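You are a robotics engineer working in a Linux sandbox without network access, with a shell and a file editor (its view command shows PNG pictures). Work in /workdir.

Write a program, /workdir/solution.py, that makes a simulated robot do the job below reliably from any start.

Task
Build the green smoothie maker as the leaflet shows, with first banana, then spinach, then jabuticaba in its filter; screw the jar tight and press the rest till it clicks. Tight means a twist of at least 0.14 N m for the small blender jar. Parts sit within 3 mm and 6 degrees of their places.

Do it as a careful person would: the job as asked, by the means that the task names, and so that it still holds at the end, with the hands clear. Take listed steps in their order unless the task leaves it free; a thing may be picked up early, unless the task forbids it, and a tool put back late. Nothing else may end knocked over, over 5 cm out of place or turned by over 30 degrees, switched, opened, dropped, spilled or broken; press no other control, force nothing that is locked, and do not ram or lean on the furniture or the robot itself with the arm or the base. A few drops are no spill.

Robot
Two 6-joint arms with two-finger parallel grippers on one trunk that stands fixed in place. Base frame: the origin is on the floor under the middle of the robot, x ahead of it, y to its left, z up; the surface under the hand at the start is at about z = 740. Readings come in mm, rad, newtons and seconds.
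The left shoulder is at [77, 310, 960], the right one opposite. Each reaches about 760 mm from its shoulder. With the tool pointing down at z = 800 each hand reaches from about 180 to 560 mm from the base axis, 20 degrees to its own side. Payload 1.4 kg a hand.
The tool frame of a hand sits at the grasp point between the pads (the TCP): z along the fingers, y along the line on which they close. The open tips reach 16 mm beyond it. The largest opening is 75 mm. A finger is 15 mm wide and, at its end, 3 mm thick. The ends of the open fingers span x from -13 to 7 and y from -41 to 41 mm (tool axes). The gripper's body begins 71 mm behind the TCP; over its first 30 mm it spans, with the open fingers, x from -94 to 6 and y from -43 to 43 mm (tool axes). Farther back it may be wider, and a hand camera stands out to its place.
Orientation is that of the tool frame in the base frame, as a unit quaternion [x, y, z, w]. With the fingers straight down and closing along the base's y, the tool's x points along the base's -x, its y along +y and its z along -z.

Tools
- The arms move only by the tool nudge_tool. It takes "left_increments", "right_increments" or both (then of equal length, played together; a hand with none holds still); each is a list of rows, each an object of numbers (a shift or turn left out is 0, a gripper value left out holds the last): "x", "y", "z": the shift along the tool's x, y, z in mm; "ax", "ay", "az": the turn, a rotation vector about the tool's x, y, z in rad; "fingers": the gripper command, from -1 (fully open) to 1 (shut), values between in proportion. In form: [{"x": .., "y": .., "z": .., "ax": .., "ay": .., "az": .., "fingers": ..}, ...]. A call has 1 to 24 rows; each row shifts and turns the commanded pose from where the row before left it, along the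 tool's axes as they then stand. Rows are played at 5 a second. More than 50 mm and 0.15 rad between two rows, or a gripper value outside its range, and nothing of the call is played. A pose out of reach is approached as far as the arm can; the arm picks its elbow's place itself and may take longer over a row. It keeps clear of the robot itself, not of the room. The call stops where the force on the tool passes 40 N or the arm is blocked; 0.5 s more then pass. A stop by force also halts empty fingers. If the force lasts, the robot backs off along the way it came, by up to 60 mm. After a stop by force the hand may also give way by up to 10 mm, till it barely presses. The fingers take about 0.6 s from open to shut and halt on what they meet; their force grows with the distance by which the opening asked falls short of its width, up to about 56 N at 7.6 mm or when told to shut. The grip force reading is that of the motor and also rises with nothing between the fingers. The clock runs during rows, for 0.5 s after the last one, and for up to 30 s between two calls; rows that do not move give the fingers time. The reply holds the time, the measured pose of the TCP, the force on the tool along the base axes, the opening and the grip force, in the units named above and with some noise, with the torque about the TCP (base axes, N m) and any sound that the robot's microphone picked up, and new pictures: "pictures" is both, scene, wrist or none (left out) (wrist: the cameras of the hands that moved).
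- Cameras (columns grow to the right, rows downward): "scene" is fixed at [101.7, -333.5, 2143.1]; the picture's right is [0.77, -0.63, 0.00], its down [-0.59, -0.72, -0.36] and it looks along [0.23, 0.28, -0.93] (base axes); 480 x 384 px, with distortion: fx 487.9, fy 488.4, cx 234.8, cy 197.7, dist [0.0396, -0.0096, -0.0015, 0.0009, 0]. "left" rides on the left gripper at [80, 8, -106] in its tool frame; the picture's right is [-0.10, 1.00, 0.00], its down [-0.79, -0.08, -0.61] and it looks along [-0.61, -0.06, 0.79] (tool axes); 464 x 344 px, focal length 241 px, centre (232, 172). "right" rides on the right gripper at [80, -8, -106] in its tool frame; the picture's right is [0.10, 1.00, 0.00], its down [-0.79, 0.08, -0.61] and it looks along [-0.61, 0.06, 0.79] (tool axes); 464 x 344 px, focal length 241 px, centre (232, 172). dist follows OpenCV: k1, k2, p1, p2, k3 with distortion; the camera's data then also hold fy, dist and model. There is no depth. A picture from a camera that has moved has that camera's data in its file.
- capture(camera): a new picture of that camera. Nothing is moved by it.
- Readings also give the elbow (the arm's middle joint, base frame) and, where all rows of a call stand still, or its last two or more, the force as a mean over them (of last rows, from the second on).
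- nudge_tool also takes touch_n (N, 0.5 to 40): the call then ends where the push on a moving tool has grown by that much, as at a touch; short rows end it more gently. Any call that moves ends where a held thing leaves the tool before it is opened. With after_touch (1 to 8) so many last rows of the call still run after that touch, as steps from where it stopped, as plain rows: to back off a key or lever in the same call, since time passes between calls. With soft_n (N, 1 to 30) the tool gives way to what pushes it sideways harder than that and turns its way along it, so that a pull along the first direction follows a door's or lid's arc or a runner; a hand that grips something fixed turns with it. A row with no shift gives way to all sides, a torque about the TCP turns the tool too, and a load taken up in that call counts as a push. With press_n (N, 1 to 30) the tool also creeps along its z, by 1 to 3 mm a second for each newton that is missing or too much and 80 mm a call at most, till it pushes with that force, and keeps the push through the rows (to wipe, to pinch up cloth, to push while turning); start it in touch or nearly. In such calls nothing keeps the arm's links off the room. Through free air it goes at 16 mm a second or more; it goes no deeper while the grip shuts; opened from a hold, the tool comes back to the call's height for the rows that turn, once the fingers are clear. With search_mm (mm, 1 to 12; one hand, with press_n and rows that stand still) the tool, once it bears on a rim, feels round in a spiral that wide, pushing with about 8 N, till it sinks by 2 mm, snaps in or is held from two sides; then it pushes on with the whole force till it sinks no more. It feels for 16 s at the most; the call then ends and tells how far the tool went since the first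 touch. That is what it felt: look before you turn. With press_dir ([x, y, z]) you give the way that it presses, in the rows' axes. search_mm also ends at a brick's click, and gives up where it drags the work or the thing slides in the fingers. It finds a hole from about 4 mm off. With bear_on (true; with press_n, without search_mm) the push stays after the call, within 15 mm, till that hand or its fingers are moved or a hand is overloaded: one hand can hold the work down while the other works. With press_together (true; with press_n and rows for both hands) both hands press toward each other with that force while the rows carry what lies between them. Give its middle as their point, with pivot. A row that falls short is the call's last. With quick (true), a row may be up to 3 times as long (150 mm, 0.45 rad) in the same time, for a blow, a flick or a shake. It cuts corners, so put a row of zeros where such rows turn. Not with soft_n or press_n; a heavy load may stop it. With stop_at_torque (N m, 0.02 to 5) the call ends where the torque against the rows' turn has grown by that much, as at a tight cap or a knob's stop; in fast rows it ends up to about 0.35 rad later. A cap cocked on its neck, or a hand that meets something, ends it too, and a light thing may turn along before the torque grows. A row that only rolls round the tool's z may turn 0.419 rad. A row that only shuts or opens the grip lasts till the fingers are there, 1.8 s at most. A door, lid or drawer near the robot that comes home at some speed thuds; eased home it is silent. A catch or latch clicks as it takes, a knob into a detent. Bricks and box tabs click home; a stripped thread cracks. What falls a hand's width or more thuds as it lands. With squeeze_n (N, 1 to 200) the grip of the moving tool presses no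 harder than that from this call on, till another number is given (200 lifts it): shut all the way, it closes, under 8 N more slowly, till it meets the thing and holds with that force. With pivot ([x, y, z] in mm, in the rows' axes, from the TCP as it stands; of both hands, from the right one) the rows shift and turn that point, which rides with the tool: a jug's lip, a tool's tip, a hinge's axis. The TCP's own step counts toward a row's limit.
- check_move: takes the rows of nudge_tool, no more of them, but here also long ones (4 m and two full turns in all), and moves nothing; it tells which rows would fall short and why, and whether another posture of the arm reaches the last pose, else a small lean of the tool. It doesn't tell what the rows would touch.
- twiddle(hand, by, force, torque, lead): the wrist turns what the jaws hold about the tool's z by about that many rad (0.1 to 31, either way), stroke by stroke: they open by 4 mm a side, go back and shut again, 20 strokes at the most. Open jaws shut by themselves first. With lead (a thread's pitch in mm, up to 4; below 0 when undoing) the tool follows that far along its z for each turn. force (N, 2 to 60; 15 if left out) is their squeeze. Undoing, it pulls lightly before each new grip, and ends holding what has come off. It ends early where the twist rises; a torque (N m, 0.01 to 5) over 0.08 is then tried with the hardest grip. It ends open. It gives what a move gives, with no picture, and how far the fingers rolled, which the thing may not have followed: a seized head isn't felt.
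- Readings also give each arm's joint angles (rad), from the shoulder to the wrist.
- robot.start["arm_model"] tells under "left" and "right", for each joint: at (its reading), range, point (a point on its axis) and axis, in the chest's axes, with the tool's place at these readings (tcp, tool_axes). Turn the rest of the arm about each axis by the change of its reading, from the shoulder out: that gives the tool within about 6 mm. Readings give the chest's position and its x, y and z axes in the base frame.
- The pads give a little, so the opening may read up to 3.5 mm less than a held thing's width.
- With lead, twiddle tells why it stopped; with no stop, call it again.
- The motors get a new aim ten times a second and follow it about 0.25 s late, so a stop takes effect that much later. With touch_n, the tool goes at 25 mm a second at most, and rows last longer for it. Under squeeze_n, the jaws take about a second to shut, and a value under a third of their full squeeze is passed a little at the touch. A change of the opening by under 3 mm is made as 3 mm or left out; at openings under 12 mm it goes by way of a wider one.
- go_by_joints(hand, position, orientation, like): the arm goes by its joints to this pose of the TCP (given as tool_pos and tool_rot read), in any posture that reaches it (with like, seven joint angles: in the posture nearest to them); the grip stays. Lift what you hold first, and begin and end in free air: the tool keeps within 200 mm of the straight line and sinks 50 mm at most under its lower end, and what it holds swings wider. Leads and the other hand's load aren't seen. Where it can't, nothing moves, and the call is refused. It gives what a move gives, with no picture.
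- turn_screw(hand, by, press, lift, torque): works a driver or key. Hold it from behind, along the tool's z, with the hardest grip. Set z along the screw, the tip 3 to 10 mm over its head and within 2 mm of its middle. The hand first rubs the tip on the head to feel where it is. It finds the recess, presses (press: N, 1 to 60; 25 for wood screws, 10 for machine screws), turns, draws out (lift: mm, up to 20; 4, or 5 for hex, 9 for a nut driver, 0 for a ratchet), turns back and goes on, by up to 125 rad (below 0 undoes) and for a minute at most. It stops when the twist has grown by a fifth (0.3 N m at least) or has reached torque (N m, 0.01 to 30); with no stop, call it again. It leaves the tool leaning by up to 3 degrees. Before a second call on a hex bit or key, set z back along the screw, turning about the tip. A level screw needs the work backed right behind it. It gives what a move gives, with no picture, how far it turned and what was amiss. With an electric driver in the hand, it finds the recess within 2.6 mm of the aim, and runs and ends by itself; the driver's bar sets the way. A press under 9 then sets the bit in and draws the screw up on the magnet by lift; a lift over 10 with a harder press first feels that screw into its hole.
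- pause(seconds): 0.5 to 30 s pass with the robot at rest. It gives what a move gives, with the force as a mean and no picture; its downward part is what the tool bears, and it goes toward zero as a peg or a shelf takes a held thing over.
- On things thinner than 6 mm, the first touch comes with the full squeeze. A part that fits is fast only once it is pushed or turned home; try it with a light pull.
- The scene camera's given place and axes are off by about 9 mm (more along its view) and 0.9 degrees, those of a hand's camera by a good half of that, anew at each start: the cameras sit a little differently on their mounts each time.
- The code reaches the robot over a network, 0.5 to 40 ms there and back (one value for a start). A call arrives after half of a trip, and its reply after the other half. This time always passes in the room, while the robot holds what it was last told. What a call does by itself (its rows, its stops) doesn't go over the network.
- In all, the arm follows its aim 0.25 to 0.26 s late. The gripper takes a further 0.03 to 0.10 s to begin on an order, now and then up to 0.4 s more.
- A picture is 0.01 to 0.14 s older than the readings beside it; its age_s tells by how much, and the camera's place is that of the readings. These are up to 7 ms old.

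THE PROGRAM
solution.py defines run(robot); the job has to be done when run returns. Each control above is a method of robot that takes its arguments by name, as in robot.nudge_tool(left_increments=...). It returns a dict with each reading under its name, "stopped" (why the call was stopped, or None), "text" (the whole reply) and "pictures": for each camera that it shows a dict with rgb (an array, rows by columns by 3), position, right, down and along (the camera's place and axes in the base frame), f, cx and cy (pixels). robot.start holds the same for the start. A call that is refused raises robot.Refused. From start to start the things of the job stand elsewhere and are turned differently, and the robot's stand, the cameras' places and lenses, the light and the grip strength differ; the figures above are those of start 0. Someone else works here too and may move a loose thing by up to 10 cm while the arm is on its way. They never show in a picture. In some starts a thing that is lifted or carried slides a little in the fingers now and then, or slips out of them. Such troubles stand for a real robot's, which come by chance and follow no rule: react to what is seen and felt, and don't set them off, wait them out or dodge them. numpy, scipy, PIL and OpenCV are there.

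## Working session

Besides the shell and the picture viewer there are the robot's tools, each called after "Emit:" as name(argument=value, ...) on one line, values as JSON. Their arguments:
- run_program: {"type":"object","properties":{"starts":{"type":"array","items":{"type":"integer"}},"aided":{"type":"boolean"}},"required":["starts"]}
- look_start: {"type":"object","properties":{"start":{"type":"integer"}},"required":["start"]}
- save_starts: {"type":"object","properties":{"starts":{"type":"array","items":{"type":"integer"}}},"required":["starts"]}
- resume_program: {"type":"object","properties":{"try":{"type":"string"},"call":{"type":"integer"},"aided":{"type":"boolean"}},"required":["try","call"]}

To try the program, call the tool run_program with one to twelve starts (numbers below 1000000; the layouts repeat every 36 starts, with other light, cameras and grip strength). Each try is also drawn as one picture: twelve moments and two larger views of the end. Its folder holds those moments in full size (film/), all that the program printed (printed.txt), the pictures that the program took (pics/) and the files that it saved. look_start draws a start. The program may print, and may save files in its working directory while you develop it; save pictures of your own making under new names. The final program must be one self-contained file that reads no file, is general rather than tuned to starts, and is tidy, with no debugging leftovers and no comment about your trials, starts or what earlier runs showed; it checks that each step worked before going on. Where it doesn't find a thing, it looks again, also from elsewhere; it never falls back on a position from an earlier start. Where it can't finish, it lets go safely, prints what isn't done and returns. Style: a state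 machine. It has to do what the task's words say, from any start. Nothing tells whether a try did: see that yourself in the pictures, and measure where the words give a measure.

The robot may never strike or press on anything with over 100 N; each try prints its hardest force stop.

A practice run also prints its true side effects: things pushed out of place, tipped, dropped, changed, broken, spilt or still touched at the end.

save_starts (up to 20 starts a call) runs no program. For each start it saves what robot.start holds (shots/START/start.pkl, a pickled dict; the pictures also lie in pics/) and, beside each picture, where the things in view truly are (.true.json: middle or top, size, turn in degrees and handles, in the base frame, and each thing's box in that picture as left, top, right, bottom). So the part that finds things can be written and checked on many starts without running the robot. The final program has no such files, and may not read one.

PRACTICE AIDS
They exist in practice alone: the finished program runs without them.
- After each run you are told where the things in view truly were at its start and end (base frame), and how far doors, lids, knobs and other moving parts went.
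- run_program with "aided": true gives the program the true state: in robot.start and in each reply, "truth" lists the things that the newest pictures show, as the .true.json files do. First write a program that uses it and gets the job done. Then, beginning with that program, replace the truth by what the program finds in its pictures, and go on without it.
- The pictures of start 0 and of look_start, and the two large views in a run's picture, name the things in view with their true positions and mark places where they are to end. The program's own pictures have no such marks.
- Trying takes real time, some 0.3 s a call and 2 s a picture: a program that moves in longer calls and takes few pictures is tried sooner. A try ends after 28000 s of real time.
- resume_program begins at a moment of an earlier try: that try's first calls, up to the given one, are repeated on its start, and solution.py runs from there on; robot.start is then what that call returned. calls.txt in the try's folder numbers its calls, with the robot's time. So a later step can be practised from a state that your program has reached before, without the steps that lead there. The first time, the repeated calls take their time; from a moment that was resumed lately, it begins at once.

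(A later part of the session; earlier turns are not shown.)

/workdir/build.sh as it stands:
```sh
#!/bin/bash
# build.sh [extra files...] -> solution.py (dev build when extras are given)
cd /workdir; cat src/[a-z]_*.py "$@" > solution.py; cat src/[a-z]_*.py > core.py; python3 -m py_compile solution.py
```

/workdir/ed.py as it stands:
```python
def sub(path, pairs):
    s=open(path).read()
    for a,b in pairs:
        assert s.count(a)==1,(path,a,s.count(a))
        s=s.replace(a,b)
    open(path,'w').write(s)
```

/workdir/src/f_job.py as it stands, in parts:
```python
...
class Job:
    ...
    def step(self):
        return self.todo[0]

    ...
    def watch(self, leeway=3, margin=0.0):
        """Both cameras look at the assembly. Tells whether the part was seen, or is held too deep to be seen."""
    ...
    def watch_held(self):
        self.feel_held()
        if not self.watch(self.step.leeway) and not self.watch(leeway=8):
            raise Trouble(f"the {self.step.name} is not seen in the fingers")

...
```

Emit:
run_program(starts=[2889,2880,2888,2184,2883,724,726,728,1460,2186,389,392], aided=true)

```text
start 2889: the program ran to its end; ended at 113 s after 51 calls; force stops 0; side effects: bl clutch is still touched; picture: runs/066_start2889/film.png
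truly, at the start (base frame, mm): green motor base middle [571.0, -9.0, 793.0], turned -71.0 degrees; jar pad middle [443.0, 379.0, 758.0], turned -92.0 degrees; impeller plate middle [334.0, 357.0, 759.0], turned -92.0 degrees; gasket middle [438.0, 244.0, 757.0], turned -92.0 degrees; filter tube middle [463.0, -388.0, 817.0], turned -95.0 degrees; banana chunk middle [354.0, -208.0, 768.0], turned -95.0 degrees; frozen spinach ball middle [346.0, -292.0, 764.0], turned -95.0 degrees; frozen jabuticaba middle [339.0, -377.0, 763.0], turned -95.0 degrees; drive clutch middle [323.0, 223.0, 756.0], turned -92.0 degrees; jar collar middle [551.0, 375.0, 769.0], turned -92.0 degrees; small blender jar middle [554.0, -270.0, 823.0], turned -95.0 degrees; black jar lid middle [546.0, 240.0, 761.0], turned -92.0 degrees; filler cap middle [558.0, -397.0, 762.0], turned -95.0 degrees; grey draining board middle [441.0, 309.0, 747.0], turned -92.0 degrees; beige fruit board middle [451.0, -302.0, 746.0], turned -95.0 degrees
truly, at the end (base frame, mm): green motor base middle [571.0, -9.0, 793.0], turned -71.0 degrees; jar pad middle [443.0, 379.0, 758.0], turned -92.0 degrees; impeller plate middle [334.0, 357.0, 759.0], turned -92.0 degrees; gasket middle [438.0, 244.0, 757.0], turned -92.0 degrees; filter tube middle [463.0, -388.0, 817.0], turned -95.0 degrees; banana chunk middle [354.0, -208.0, 768.0], turned -95.0 degrees; frozen spinach ball middle [346.0, -292.0, 764.0], turned -95.0 degrees; drive clutch middle [571.0, -9.0, 877.0], turned -107.0 degrees; jar collar middle [551.0, 375.0, 769.0], turned -92.0 degrees; small blender jar middle [554.0, -270.0, 823.0], turned -95.0 degrees; black jar lid middle [546.0, 240.0, 761.0], turned -92.0 degrees; filler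 cap middle [558.0, -397.0, 762.0], turned -95.0 degrees; beige fruit board middle [451.0, -302.0, 746.0], turned -95.0 degrees; blender leaflet middle [825.0, 210.0, 873.0], turned -96.0 degrees; grey draining board middle [441.0, 309.0, 747.0], turned -92.0 degrees; wash basket middle [962.0, -180.0, 790.0], turned -90.0 degrees

start 2880: the program ran to its end; ended at 115 s after 52 calls; force stops 0; side effects: bl clutch is still touched; picture: runs/066_start2880/film.png
truly, at the start (base frame, mm): green motor base middle [550.0, 0.0, 793.0], turned -57.0 degrees; jar pad middle [435.0, 355.0, 758.0], turned -92.0 degrees; impeller plate middle [326.0, 335.0, 759.0], turned -92.0 degrees; gasket middle [430.0, 221.0, 757.0], turned -92.0 degrees; filter tube middle [471.0, -379.0, 817.0], turned -85.0 degrees; banana chunk middle [331.0, -221.0, 768.0], turned -85.0 degrees; frozen spinach ball middle [339.0, -306.0, 764.0], turned -85.0 degrees; frozen jabuticaba middle [346.0, -390.0, 763.0], turned -85.0 degrees; drive clutch middle [314.0, 200.0, 756.0], turned -92.0 degrees; jar collar middle [543.0, 351.0, 769.0], turned -92.0 degrees; small blender jar middle [539.0, -247.0, 823.0], turned -85.0 degrees; black jar lid middle [537.0, 216.0, 761.0], turned -92.0 degrees; filler cap middle [566.0, -371.0, 762.0], turned -85.0 degrees; grey draining board middle [432.0, 286.0, 747.0], turned -92.0 degrees; beige fruit board middle [443.0, -296.0, 746.0], turned -85.0 degrees
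truly, at the end (base frame, mm): green motor base middle [550.0, 0.0, 793.0], turned -57.0 degrees; jar pad middle [435.0, 355.0, 758.0], turned -92.0 degrees; impeller plate middle [326.0, 335.0, 759.0], turned -92.0 degrees; gasket middle [430.0, 221.0, 757.0], turned -92.0 degrees; filter tube middle [471.0, -379.0, 817.0], turned -85.0 degrees; banana chunk middle [331.0, -221.0, 768.0], turned -85.0 degrees; frozen spinach ball middle [339.0, -306.0, 764.0], turned -85.0 degrees; frozen jabuticaba middle [346.0, -390.0, 763.0], turned -85.0 degrees; drive clutch middle [550.0, 1.0, 876.0], turned -102.0 degrees; jar collar middle [543.0, 351.0, 769.0], turned -92.0 degrees; small blender jar middle [539.0, -247.0, 823.0], turned -85.0 degrees; black jar lid middle [537.0, 216.0, 761.0], turned -92.0 degrees; filler cap middle [566.0, -371.0, 762.0], turned -85.0 degrees; beige fruit board middle [443.0, -296.0, 746.0], turned -85.0 degrees; grey draining board middle [432.0, 286.0, 747.0], turned -92.0 degrees; blender leaflet middle [825.0, 215.0, 873.0], turned -91.0 degrees

start 2888: the program ran to its end; ended at 109 s after 50 calls; force stops 0; side effects: bl clutch is still touched; picture: runs/066_start2888/film.png
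truly, at the start (base frame, mm): green motor base middle [532.0, 25.0, 793.0], turned -71.0 degrees; jar pad middle [431.0, 358.0, 758.0], turned -87.0 degrees; impeller plate middle [325.0, 327.0, 759.0], turned -87.0 degrees; gasket middle [438.0, 223.0, 757.0], turned -87.0 degrees; filter tube middle [484.0, -384.0, 817.0], turned -89.0 degrees; banana chunk middle [357.0, -216.0, 768.0], turned -89.0 degrees; frozen spinach ball middle [358.0, -301.0, 764.0], turned -89.0 degrees; frozen jabuticaba middle [359.0, -386.0, 763.0], turned -89.0 degrees; drive clutch middle [325.0, 192.0, 756.0], turned -87.0 degrees; jar collar middle [539.0, 364.0, 769.0], turned -87.0 degrees; small blender jar middle [563.0, -258.0, 823.0], turned -89.0 degrees; black jar lid middle [546.0, 229.0, 761.0], turned -87.0 degrees; filler cap middle [579.0, -384.0, 762.0], turned -89.0 degrees; grey draining board middle [435.0, 288.0, 747.0], turned -87.0 degrees; beige fruit board middle [463.0, -300.0, 746.0], turned -89.0 degrees
truly, at the end (base frame, mm): green motor base middle [532.0, 25.0, 793.0], turned -71.0 degrees; jar pad middle [431.0, 358.0, 758.0], turned -87.0 degrees; impeller plate middle [325.0, 327.0, 759.0], turned -87.0 degrees; gasket middle [438.0, 223.0, 757.0], turned -87.0 degrees; filter tube middle [484.0, -384.0, 817.0], turned -89.0 degrees; banana chunk middle [357.0, -216.0, 768.0], turned -89.0 degrees; frozen spinach ball middle [358.0, -301.0, 764.0], turned -89.0 degrees; frozen jabuticaba middle [359.0, -386.0, 763.0], turned -89.0 degrees; drive clutch middle [531.0, 27.0, 877.0], turned -94.0 degrees; jar collar middle [539.0, 364.0, 769.0], turned -87.0 degrees; small blender jar middle [563.0, -258.0, 823.0], turned -89.0 degrees;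 black jar lid middle [546.0, 229.0, 761.0], turned -87.0 degrees; filler cap middle [579.0, -384.0, 762.0], turned -89.0 degrees; beige fruit board middle [463.0, -300.0, 746.0], turned -89.0 degrees; grey draining board middle [435.0, 288.0, 747.0], turned -87.0 degrees; blender leaflet middle [812.0, 219.0, 873.0], turned -81.0 degrees

start 2184: the program ran to its end; ended at 108 s after 50 calls; force stops 0; side effects: bl clutch is still touched; picture: runs/066_start2184/film.png
truly, at the start (base frame, mm): green motor base middle [514.0, -8.0, 793.0], turned -127.0 degrees; jar pad middle [442.0, 355.0, 758.0], turned -89.0 degrees; impeller plate middle [334.0, 329.0, 759.0], turned -89.0 degrees; gasket middle [444.0, 220.0, 757.0], turned -89.0 degrees; filter tube middle [476.0, -370.0, 817.0], turned -87.0 degrees; banana chunk middle [342.0, -207.0, 768.0], turned -87.0 degrees; frozen spinach ball middle [347.0, -292.0, 764.0], turned -87.0 degrees; frozen jabuticaba middle [351.0, -376.0, 763.0], turned -87.0 degrees; drive clutch middle [329.0, 193.0, 756.0], turned -89.0 degrees; jar collar middle [550.0, 356.0, 769.0], turned -89.0 degrees; small blender jar middle [549.0, -240.0, 823.0], turned -87.0 degrees; black jar lid middle [552.0, 221.0, 761.0], turned -89.0 degrees; filler cap middle [571.0, -365.0, 762.0], turned -87.0 degrees; beige fruit board middle [452.0, -286.0, 746.0], turned -87.0 degrees; grey draining board middle [443.0, 285.0, 747.0], turned -89.0 degrees
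truly, at the end (base frame, mm): green motor base middle [514.0, -8.0, 793.0], turned -127.0 degrees; jar pad middle [442.0, 355.0, 758.0], turned -89.0 degrees; impeller plate middle [334.0, 329.0, 759.0], turned -89.0 degrees; gasket middle [444.0, 220.0, 757.0], turned -89.0 degrees; filter tube middle [476.0, -370.0, 817.0], turned -87.0 degrees; banana chunk middle [342.0, -207.0, 768.0], turned -87.0 degrees; frozen spinach ball middle [347.0, -292.0, 764.0], turned -87.0 degrees; frozen jabuticaba middle [351.0, -376.0, 763.0], turned -87.0 degrees; drive clutch middle [516.0, -12.0, 877.0], turned -103.0 degrees; jar collar middle [550.0, 356.0, 769.0], turned -89.0 degrees; small blender jar middle [549.0, -240.0, 823.0], turned -87.0 degrees; black jar lid middle [552.0, 221.0, 761.0], turned -89.0 degrees; filler cap middle [571.0, -365.0, 762.0], turned -87.0 degrees; beige fruit board middle [452.0, -286.0, 746.0], turned -87.0 degrees; grey draining board middle [443.0, 285.0, 747.0], turned -89.0 degrees; blender leaflet middle [823.0, 223.0, 873.0], turned -103.0 degrees

start 2883: the program ran to its end; ended at 123 s after 64 calls; force stops 0; side effects: bl clutch is still touched; picture: runs/066_start2883/film.png
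truly, at the start (base frame, mm): green motor base middle [531.0, 16.0, 793.0], turned -80.0 degrees; jar pad middle [443.0, 336.0, 758.0], turned -88.0 degrees; impeller plate middle [336.0, 308.0, 759.0], turned -88.0 degrees; gasket middle [447.0, 201.0, 757.0], turned -88.0 degrees; filter tube middle [452.0, -372.0, 817.0], turned -95.0 degrees; banana chunk middle [343.0, -192.0, 768.0], turned -95.0 degrees; frozen spinach ball middle [335.0, -277.0, 764.0], turned -95.0 degrees; frozen jabuticaba middle [328.0, -361.0, 763.0], turned -95.0 degrees; drive clutch middle [333.0, 173.0, 756.0], turned -88.0 degrees; jar collar middle [551.0, 339.0, 769.0], turned -88.0 degrees; small blender jar middle [543.0, -254.0, 823.0], turned -95.0 degrees; black jar lid middle [555.0, 204.0, 761.0], turned -88.0 degrees; filler cap middle [547.0, -381.0, 762.0], turned -95.0 degrees; beige fruit board middle [440.0, -286.0, 746.0], turned -95.0 degrees; grey draining board middle [445.0, 266.0, 747.0], turned -88.0 degrees
truly, at the end (base frame, mm): green motor base middle [531.0, 16.0, 793.0], turned -80.0 degrees; jar pad middle [443.0, 336.0, 758.0], turned -88.0 degrees; impeller plate middle [336.0, 308.0, 759.0], turned -88.0 degrees; gasket middle [447.0, 201.0, 757.0], turned -88.0 degrees; filter tube middle [452.0, -372.0, 817.0], turned -95.0 degrees; banana chunk middle [343.0, -192.0, 768.0], turned -95.0 degrees; frozen spinach ball middle [335.0, -277.0, 764.0], turned -95.0 degrees; frozen jabuticaba middle [328.0, -361.0, 763.0], turned -95.0 degrees; drive clutch middle [533.0, 18.0, 876.0], turned -109.0 degrees; jar collar middle [551.0, 339.0, 769.0], turned -88.0 degrees; small blender jar middle [543.0, -254.0, 823.0], turned -95.0 degrees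; black jar lid middle [555.0, 204.0, 761.0], turned -88.0 degrees; filler cap middle [547.0, -381.0, 762.0], turned -95.0 degrees; beige fruit board middle [440.0, -286.0, 746.0], turned -95.0 degrees; grey draining board middle [445.0, 266.0, 747.0], turned -88.0 degrees; blender leaflet middle [782.0, 205.0, 873.0], turned -90.0 degrees

start 724: the program ran to its end; ended at 111 s after 51 calls; force stops 0; side effects: bl clutch is still touched; picture: runs/066_start724/film.png
truly, at the start (base frame, mm): green motor base middle [546.0, 10.0, 793.0], turned -61.0 degrees; jar pad middle [430.0, 335.0, 758.0], turned -88.0 degrees; impeller plate middle [323.0, 306.0, 759.0], turned -88.0 degrees; gasket middle [435.0, 200.0, 757.0], turned -88.0 degrees; filter tube middle [472.0, -399.0, 817.0], turned -86.0 degrees; banana chunk middle [335.0, -238.0, 768.0], turned -86.0 degrees; frozen spinach ball middle [341.0, -323.0, 764.0], turned -86.0 degrees; frozen jabuticaba middle [347.0, -408.0, 763.0], turned -86.0 degrees; drive clutch middle [321.0, 171.0, 756.0], turned -88.0 degrees; jar collar middle [538.0, 339.0, 769.0], turned -88.0 degrees; small blender jar middle [543.0, -268.0, 823.0], turned -86.0 degrees; black jar lid middle [543.0, 204.0, 761.0], turned -88.0 degrees; filler cap middle [567.0, -393.0, 762.0], turned -86.0 degrees; beige fruit board middle [446.0, -316.0, 746.0], turned -86.0 degrees; grey draining board middle [433.0, 265.0, 747.0], turned -88.0 degrees
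truly, at the end (base frame, mm): green motor base middle [546.0, 10.0, 793.0], turned -61.0 degrees; jar pad middle [430.0, 335.0, 758.0], turned -88.0 degrees; impeller plate middle [323.0, 306.0, 759.0], turned -88.0 degrees; gasket middle [435.0, 200.0, 757.0], turned -88.0 degrees; filter tube middle [472.0, -399.0, 817.0], turned -86.0 degrees; banana chunk middle [335.0, -238.0, 768.0], turned -86.0 degrees; frozen spinach ball middle [341.0, -323.0, 764.0], turned -86.0 degrees; drive clutch middle [547.0, 11.0, 878.0], turned -93.0 degrees; jar collar middle [538.0, 339.0, 769.0], turned -88.0 degrees; small blender jar middle [543.0, -268.0, 823.0], turned -86.0 degrees; black jar lid middle [543.0, 204.0, 761.0], turned -88.0 degrees; filler cap middle [567.0, -393.0, 762.0], turned -86.0 degrees; beige fruit board middle [446.0, -316.0, 746.0], turned -86.0 degrees; grey draining board middle [433.0, 265.0, 747.0], turned -88.0 degrees; blender leaflet middle [785.0, 216.0, 873.0], turned -94.0 degrees

start 726: the program ran to its end; ended at 159 s after 77 calls; force stops 0; side effects: bl clutch is still touched; picture: runs/066_start726/film.png
truly, at the start (base frame, mm): green motor base middle [548.0, -24.0, 793.0], turned -82.0 degrees; jar pad middle [464.0, 385.0, 758.0], turned -93.0 degrees; impeller plate middle [355.0, 365.0, 759.0], turned -93.0 degrees; gasket middle [457.0, 250.0, 757.0], turned -93.0 degrees; filter tube middle [475.0, -368.0, 817.0], turned -84.0 degrees; banana chunk middle [334.0, -211.0, 768.0], turned -84.0 degrees; frozen spinach ball middle [343.0, -296.0, 764.0], turned -84.0 degrees; frozen jabuticaba middle [351.0, -380.0, 763.0], turned -84.0 degrees; drive clutch middle [341.0, 231.0, 756.0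], turned -93.0 degrees; jar collar middle [572.0, 380.0, 769.0], turned -93.0 degrees; small blender jar middle [543.0, -235.0, 823.0], turned -84.0 degrees; black jar lid middle [565.0, 245.0, 761.0], turned -93.0 degrees; filler cap middle [570.0, -358.0, 762.0], turned -84.0 degrees; grey draining board middle [461.0, 315.0, 747.0], turned -93.0 degrees; beige fruit board middle [447.0, -285.0, 746.0], turned -84.0 degrees
truly, at the end (base frame, mm): green motor base middle [548.0, -24.0, 793.0], turned -82.0 degrees; jar pad middle [464.0, 385.0, 758.0], turned -93.0 degrees; impeller plate middle [355.0, 365.0, 759.0], turned -93.0 degrees; gasket middle [457.0, 250.0, 757.0], turned -93.0 degrees; filter tube middle [475.0, -368.0, 817.0], turned -84.0 degrees; frozen spinach ball middle [343.0, -296.0, 764.0], turned -84.0 degrees; frozen jabuticaba middle [351.0, -380.0, 763.0], turned -84.0 degrees; drive clutch middle [554.0, -24.0, 876.0], turned -112.0 degrees; jar collar middle [572.0, 380.0, 769.0], turned -93.0 degrees; small blender jar middle [543.0, -235.0, 823.0], turned -84.0 degrees; black jar lid middle [565.0, 245.0, 761.0], turned -93.0 degrees; filler cap middle [570.0, -358.0, 762.0], turned -84.0 degrees; beige fruit board middle [447.0, -285.0, 746.0], turned -84.0 degrees; blender leaflet middle [803.0, 204.0, 873.0], turned -93.0 degrees; grey draining board middle [461.0, 315.0, 747.0], turned -93.0 degrees

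start 728: the program ran to its end; ended at 110 s after 51 calls; force stops 0; side effects: bl clutch is still touched; picture: runs/066_start728/film.png
truly, at the start (base frame, mm): green motor base middle [532.0, 25.0, 793.0], turned -71.0 degrees; jar pad middle [431.0, 358.0, 758.0], turned -87.0 degrees; impeller plate middle [325.0, 327.0, 759.0], turned -87.0 degrees; gasket middle [438.0, 223.0, 757.0], turned -87.0 degrees; filter tube middle [484.0, -384.0, 817.0], turned -89.0 degrees; banana chunk middle [357.0, -216.0, 768.0], turned -89.0 degrees; frozen spinach ball middle [358.0, -301.0, 764.0], turned -89.0 degrees; frozen jabuticaba middle [359.0, -386.0, 763.0], turned -89.0 degrees; drive clutch middle [325.0, 192.0, 756.0], turned -87.0 degrees; jar collar middle [539.0, 364.0, 769.0], turned -87.0 degrees; small blender jar middle [563.0, -258.0, 823.0], turned -89.0 degrees; black jar lid middle [546.0, 229.0, 761.0], turned -87.0 degrees; filler cap middle [579.0, -384.0, 762.0], turned -89.0 degrees; grey draining board middle [435.0, 288.0, 747.0], turned -87.0 degrees; beige fruit board middle [463.0, -300.0, 746.0], turned -89.0 degrees
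truly, at the end (base frame, mm): green motor base middle [532.0, 25.0, 793.0], turned -71.0 degrees; jar pad middle [431.0, 358.0, 758.0], turned -87.0 degrees; impeller plate middle [325.0, 327.0, 759.0], turned -87.0 degrees; gasket middle [438.0, 223.0, 757.0], turned -87.0 degrees; filter tube middle [484.0, -384.0, 817.0], turned -89.0 degrees; frozen spinach ball middle [358.0, -301.0, 764.0], turned -89.0 degrees; frozen jabuticaba middle [359.0, -386.0, 763.0], turned -89.0 degrees; drive clutch middle [534.0, 27.0, 881.0], turned -95.0 degrees; jar collar middle [539.0, 364.0, 769.0], turned -87.0 degrees; small blender jar middle [563.0, -258.0, 823.0], turned -89.0 degrees; black jar lid middle [546.0, 229.0, 761.0], turned -87.0 degrees; filler cap middle [579.0, -384.0, 762.0], turned -89.0 degrees; beige fruit board middle [463.0, -300.0, 746.0], turned -89.0 degrees; grey draining board middle [435.0, 288.0, 747.0], turned -87.0 degrees; blender leaflet middle [812.0, 219.0, 873.0], turned -81.0 degrees

start 1460: the program ran to its end; ended at 111 s after 50 calls; force stops 0; side effects: bl clutch is still touched; picture: runs/066_start1460/film.png
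truly, at the start (base frame, mm): green motor base middle [576.0, 33.0, 793.0], turned -90.0 degrees; jar pad middle [438.0, 354.0, 758.0], turned -85.0 degrees; impeller plate middle [332.0, 320.0, 759.0], turned -85.0 degrees; gasket middle [448.0, 219.0, 757.0], turned -85.0 degrees; filter tube middle [483.0, -398.0, 817.0], turned -87.0 degrees; banana chunk middle [349.0, -234.0, 768.0], turned -87.0 degrees; frozen spinach ball middle [354.0, -319.0, 764.0], turned -87.0 degrees; frozen jabuticaba middle [358.0, -404.0, 763.0], turned -87.0 degrees; drive clutch middle [336.0, 185.0, 756.0], turned -85.0 degrees; jar collar middle [545.0, 363.0, 769.0], turned -85.0 degrees; small blender jar middle [557.0, -268.0, 823.0], turned -87.0 degrees; black jar lid middle [556.0, 228.0, 761.0], turned -85.0 degrees; filler cap middle [578.0, -392.0, 762.0], turned -87.0 degrees; grey draining board middle [443.0, 284.0, 747.0], turned -85.0 degrees; beige fruit board middle [459.0, -314.0, 746.0], turned -87.0 degrees
truly, at the end (base frame, mm): green motor base middle [576.0, 33.0, 793.0], turned -90.0 degrees; jar pad middle [438.0, 354.0, 758.0], turned -85.0 degrees; impeller plate middle [332.0, 320.0, 759.0], turned -85.0 degrees; gasket middle [448.0, 219.0, 757.0], turned -85.0 degrees; filter tube middle [483.0, -398.0, 817.0], turned -87.0 degrees; banana chunk middle [349.0, -234.0, 768.0], turned -87.0 degrees; frozen spinach ball middle [354.0, -319.0, 764.0], turned -87.0 degrees; frozen jabuticaba middle [358.0, -404.0, 763.0], turned -87.0 degrees; drive clutch middle [578.0, 33.0, 878.0], turned -90.0 degrees; jar collar middle [545.0, 363.0, 769.0], turned -85.0 degrees; small blender jar middle [557.0, -268.0, 823.0], turned -87.0 degrees;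 black jar lid middle [556.0, 228.0, 761.0], turned -85.0 degrees; filler cap middle [578.0, -392.0, 762.0], turned -87.0 degrees; blender leaflet middle [786.0, 240.0, 873.0], turned -95.0 degrees; beige fruit board middle [459.0, -314.0, 746.0], turned -87.0 degrees; grey draining board middle [443.0, 284.0, 747.0], turned -85.0 degrees

start 2186: the program ran to its end; ended at 113 s after 52 calls; force stops 0; side effects: bl clutch is still touched; picture: runs/066_start2186/film.png
truly, at the start (base frame, mm): green motor base middle [535.0, -1.0, 793.0], turned -127.0 degrees; jar pad middle [438.0, 346.0, 758.0], turned -91.0 degrees; impeller plate middle [330.0, 322.0, 759.0], turned -91.0 degrees; gasket middle [436.0, 211.0, 757.0], turned -91.0 degrees; filter tube middle [460.0, -386.0, 817.0], turned -92.0 degrees; banana chunk middle [343.0, -211.0, 768.0], turned -92.0 degrees; frozen spinach ball middle [339.0, -296.0, 764.0], turned -92.0 degrees; frozen jabuticaba middle [335.0, -381.0, 763.0], turned -92.0 degrees; drive clutch middle [321.0, 187.0, 756.0], turned -91.0 degrees; jar collar middle [546.0, 344.0, 769.0], turned -91.0 degrees; small blender jar middle [546.0, -264.0, 823.0], turned -92.0 degrees; black jar lid middle [544.0, 209.0, 761.0], turned -91.0 degrees; filler cap middle [555.0, -390.0, 762.0], turned -92.0 degrees; beige fruit board middle [444.0, -301.0, 746.0], turned -92.0 degrees; grey draining board middle [437.0, 276.0, 747.0], turned -91.0 degrees
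truly, at the end (base frame, mm): green motor base middle [535.0, -1.0, 793.0], turned -127.0 degrees; jar pad middle [438.0, 346.0, 758.0], turned -91.0 degrees; impeller plate middle [330.0, 322.0, 759.0], turned -91.0 degrees; gasket middle [436.0, 211.0, 757.0], turned -91.0 degrees; filter tube middle [460.0, -386.0, 817.0], turned -92.0 degrees; banana chunk middle [343.0, -211.0, 768.0], turned -92.0 degrees; frozen spinach ball middle [339.0, -296.0, 764.0], turned -92.0 degrees; drive clutch middle [537.0, -5.0, 873.0], turned -100.0 degrees; jar collar middle [546.0, 344.0, 769.0], turned -91.0 degrees; small blender jar middle [546.0, -264.0, 823.0], turned -92.0 degrees; black jar lid middle [544.0, 209.0, 761.0], turned -91.0 degrees; filler cap middle [555.0, -390.0, 762.0], turned -92.0 degrees; beige fruit board middle [444.0, -301.0, 746.0], turned -92.0 degrees; grey draining board middle [437.0, 276.0, 747.0], turned -91.0 degrees; blender leaflet middle [824.0, 205.0, 873.0], turned -88.0 degrees

start 389: the program ran to its end; ended at 111 s after 50 calls; force stops 0; side effects: bl clutch is still touched; picture: runs/066_start389/film.png
truly, at the start (base frame, mm): green motor base middle [555.0, -4.0, 793.0], turned -100.0 degrees; jar pad middle [443.0, 390.0, 758.0], turned -86.0 degrees; impeller plate middle [337.0, 358.0, 759.0], turned -86.0 degrees; gasket middle [452.0, 255.0, 757.0], turned -86.0 degrees; filter tube middle [471.0, -397.0, 817.0], turned -85.0 degrees; banana chunk middle [332.0, -238.0, 768.0], turned -85.0 degrees; frozen spinach ball middle [339.0, -323.0, 764.0], turned -85.0 degrees; frozen jabuticaba middle [347.0, -408.0, 763.0], turned -85.0 degrees; drive clutch middle [338.0, 223.0,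 756.0], turned -86.0 degrees; jar collar middle [551.0, 397.0, 769.0], turned -86.0 degrees; small blender jar middle [540.0, -265.0, 823.0], turned -85.0 degrees; black jar lid middle [559.0, 262.0, 761.0], turned -86.0 degrees; filler cap middle [566.0, -389.0, 762.0], turned -85.0 degrees; grey draining board middle [447.0, 320.0, 747.0], turned -86.0 degrees; beige fruit board middle [444.0, -314.0, 746.0], turned -85.0 degrees
truly, at the end (base frame, mm): green motor base middle [555.0, -4.0, 793.0], turned -100.0 degrees; jar pad middle [443.0, 390.0, 758.0], turned -86.0 degrees; impeller plate middle [337.0, 358.0, 759.0], turned -86.0 degrees; gasket middle [452.0, 255.0, 757.0], turned -86.0 degrees; filter tube middle [471.0, -397.0, 817.0], turned -85.0 degrees; banana chunk middle [332.0, -238.0, 768.0], turned -85.0 degrees; frozen spinach ball middle [339.0, -323.0, 764.0], turned -85.0 degrees; frozen jabuticaba middle [347.0, -408.0, 763.0], turned -85.0 degrees; drive clutch middle [561.0, -7.0, 879.0], turned -102.0 degrees; jar collar middle [551.0, 397.0, 769.0], turned -86.0 degrees; small blender jar middle [540.0, -265.0, 823.0], turned -85.0 degrees; black jar lid middle [559.0, 262.0, 761.0], turned -86.0 degrees; filler cap middle [566.0, -389.0, 762.0], turned -85.0 degrees; beige fruit board middle [444.0, -314.0, 746.0], turned -85.0 degrees; blender leaflet middle [821.0, 233.0, 873.0], turned -76.0 degrees; grey draining board middle [447.0, 320.0, 747.0], turned -86.0 degrees

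start 392: the program ran to its end; ended at 126 s after 64 calls; force stops 0; side effects: bl clutch is still touched; picture: runs/066_start392/film.png
truly, at the start (base frame, mm): green motor base middle [558.0, 31.0, 793.0], turned -82.0 degrees; jar pad middle [466.0, 363.0, 758.0], turned -93.0 degrees; impeller plate middle [357.0, 343.0, 759.0], turned -93.0 degrees; gasket middle [460.0, 228.0, 757.0], turned -93.0 degrees; filter tube middle [457.0, -391.0, 817.0], turned -98.0 degrees; banana chunk middle [358.0, -205.0, 768.0], turned -98.0 degrees; frozen spinach ball middle [345.0, -289.0, 764.0], turned -98.0 degrees; frozen jabuticaba middle [333.0, -373.0, 763.0], turned -98.0 degrees; drive clutch middle [344.0, 208.0, 756.0], turned -93.0 degrees; jar collar middle [574.0, 358.0, 769.0], turned -93.0 degrees; small blender jar middle [554.0, -278.0, 823.0], turned -98.0 degrees; black jar lid middle [568.0, 224.0, 761.0], turned -93.0 degrees; filler cap middle [551.0, -405.0, 762.0], turned -98.0 degrees; beige fruit board middle [449.0, -304.0, 746.0], turned -98.0 degrees; grey draining board middle [463.0, 293.0, 747.0], turned -93.0 degrees
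truly, at the end (base frame, mm): green motor base middle [558.0, 31.0, 793.0], turned -82.0 degrees; jar pad middle [466.0, 363.0, 758.0], turned -93.0 degrees; impeller plate middle [357.0, 343.0, 759.0], turned -93.0 degrees; gasket middle [460.0, 228.0, 757.0], turned -93.0 degrees; filter tube middle [457.0, -391.0, 817.0], turned -98.0 degrees; banana chunk middle [358.0, -205.0, 768.0], turned -98.0 degrees; frozen spinach ball middle [345.0, -289.0, 764.0], turned -98.0 degrees; drive clutch middle [560.0, 33.0, 876.0], turned -114.0 degrees; jar collar middle [574.0, 358.0, 769.0], turned -93.0 degrees; small blender jar middle [554.0, -278.0, 823.0], turned -98.0 degrees; black jar lid middle [568.0, 224.0, 761.0], turned -93.0 degrees; filler cap middle [551.0, -405.0, 762.0], turned -98.0 degrees; beige fruit board middle [449.0, -304.0, 746.0], turned -98.0 degrees; grey draining board middle [463.0, 293.0, 747.0], turned -93.0 degrees; blender leaflet middle [811.0, 237.0, 873.0], turned -104.0 degrees
```

```bash
cd /workdir && tail -3 runs/066_start392/log.txt | cut -c1-200; python3 - <<'E'
from ed import sub
sub('src/f_job.py',[('if not self.watch(self.step.leeway) and','if not self.watch(leeway=self.step.leeway) and'),('        self.watch(self.step.leeway)\n','        self.watch(leeway=self.step.leeway)\n')])
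E
./build.sh dev1.py; cp src/*.py old/v66/; timeout 400 python3 mock.py 1 2 | tail -3 | cut -c1-200
```

```text
 final jar [-5.3 -290.7 -84. ] tilt 0 yaw -98.0 @ 64
 final lid [6. 192.4 -84.5] tilt 0 yaw -93.0 @ 64
 final cap [-11. -436.6 -84. ] tilt 0 yaw -98.0 @ 64
1 [549.  55.] 24 24 26 28 26 54/0.10 50 54/0.25 24 24 44 52 | t801 calls 626 looks 231 arms 145 CARRY pad {}
2 [547.  70.] 24 24 24 26 24 58/0.17 52 54 24 24 42 52 | t802 calls 627 looks 231 arms 145 CARRY pad {}
```

```bash
cd /workdir && grep -h "Error" runs/066_start*/log.txt | sort | uniq -c | cut -c1-160
```

```text
     12 TypeError: instrument.<locals>._() takes 2 positional arguments but 3 were given
```

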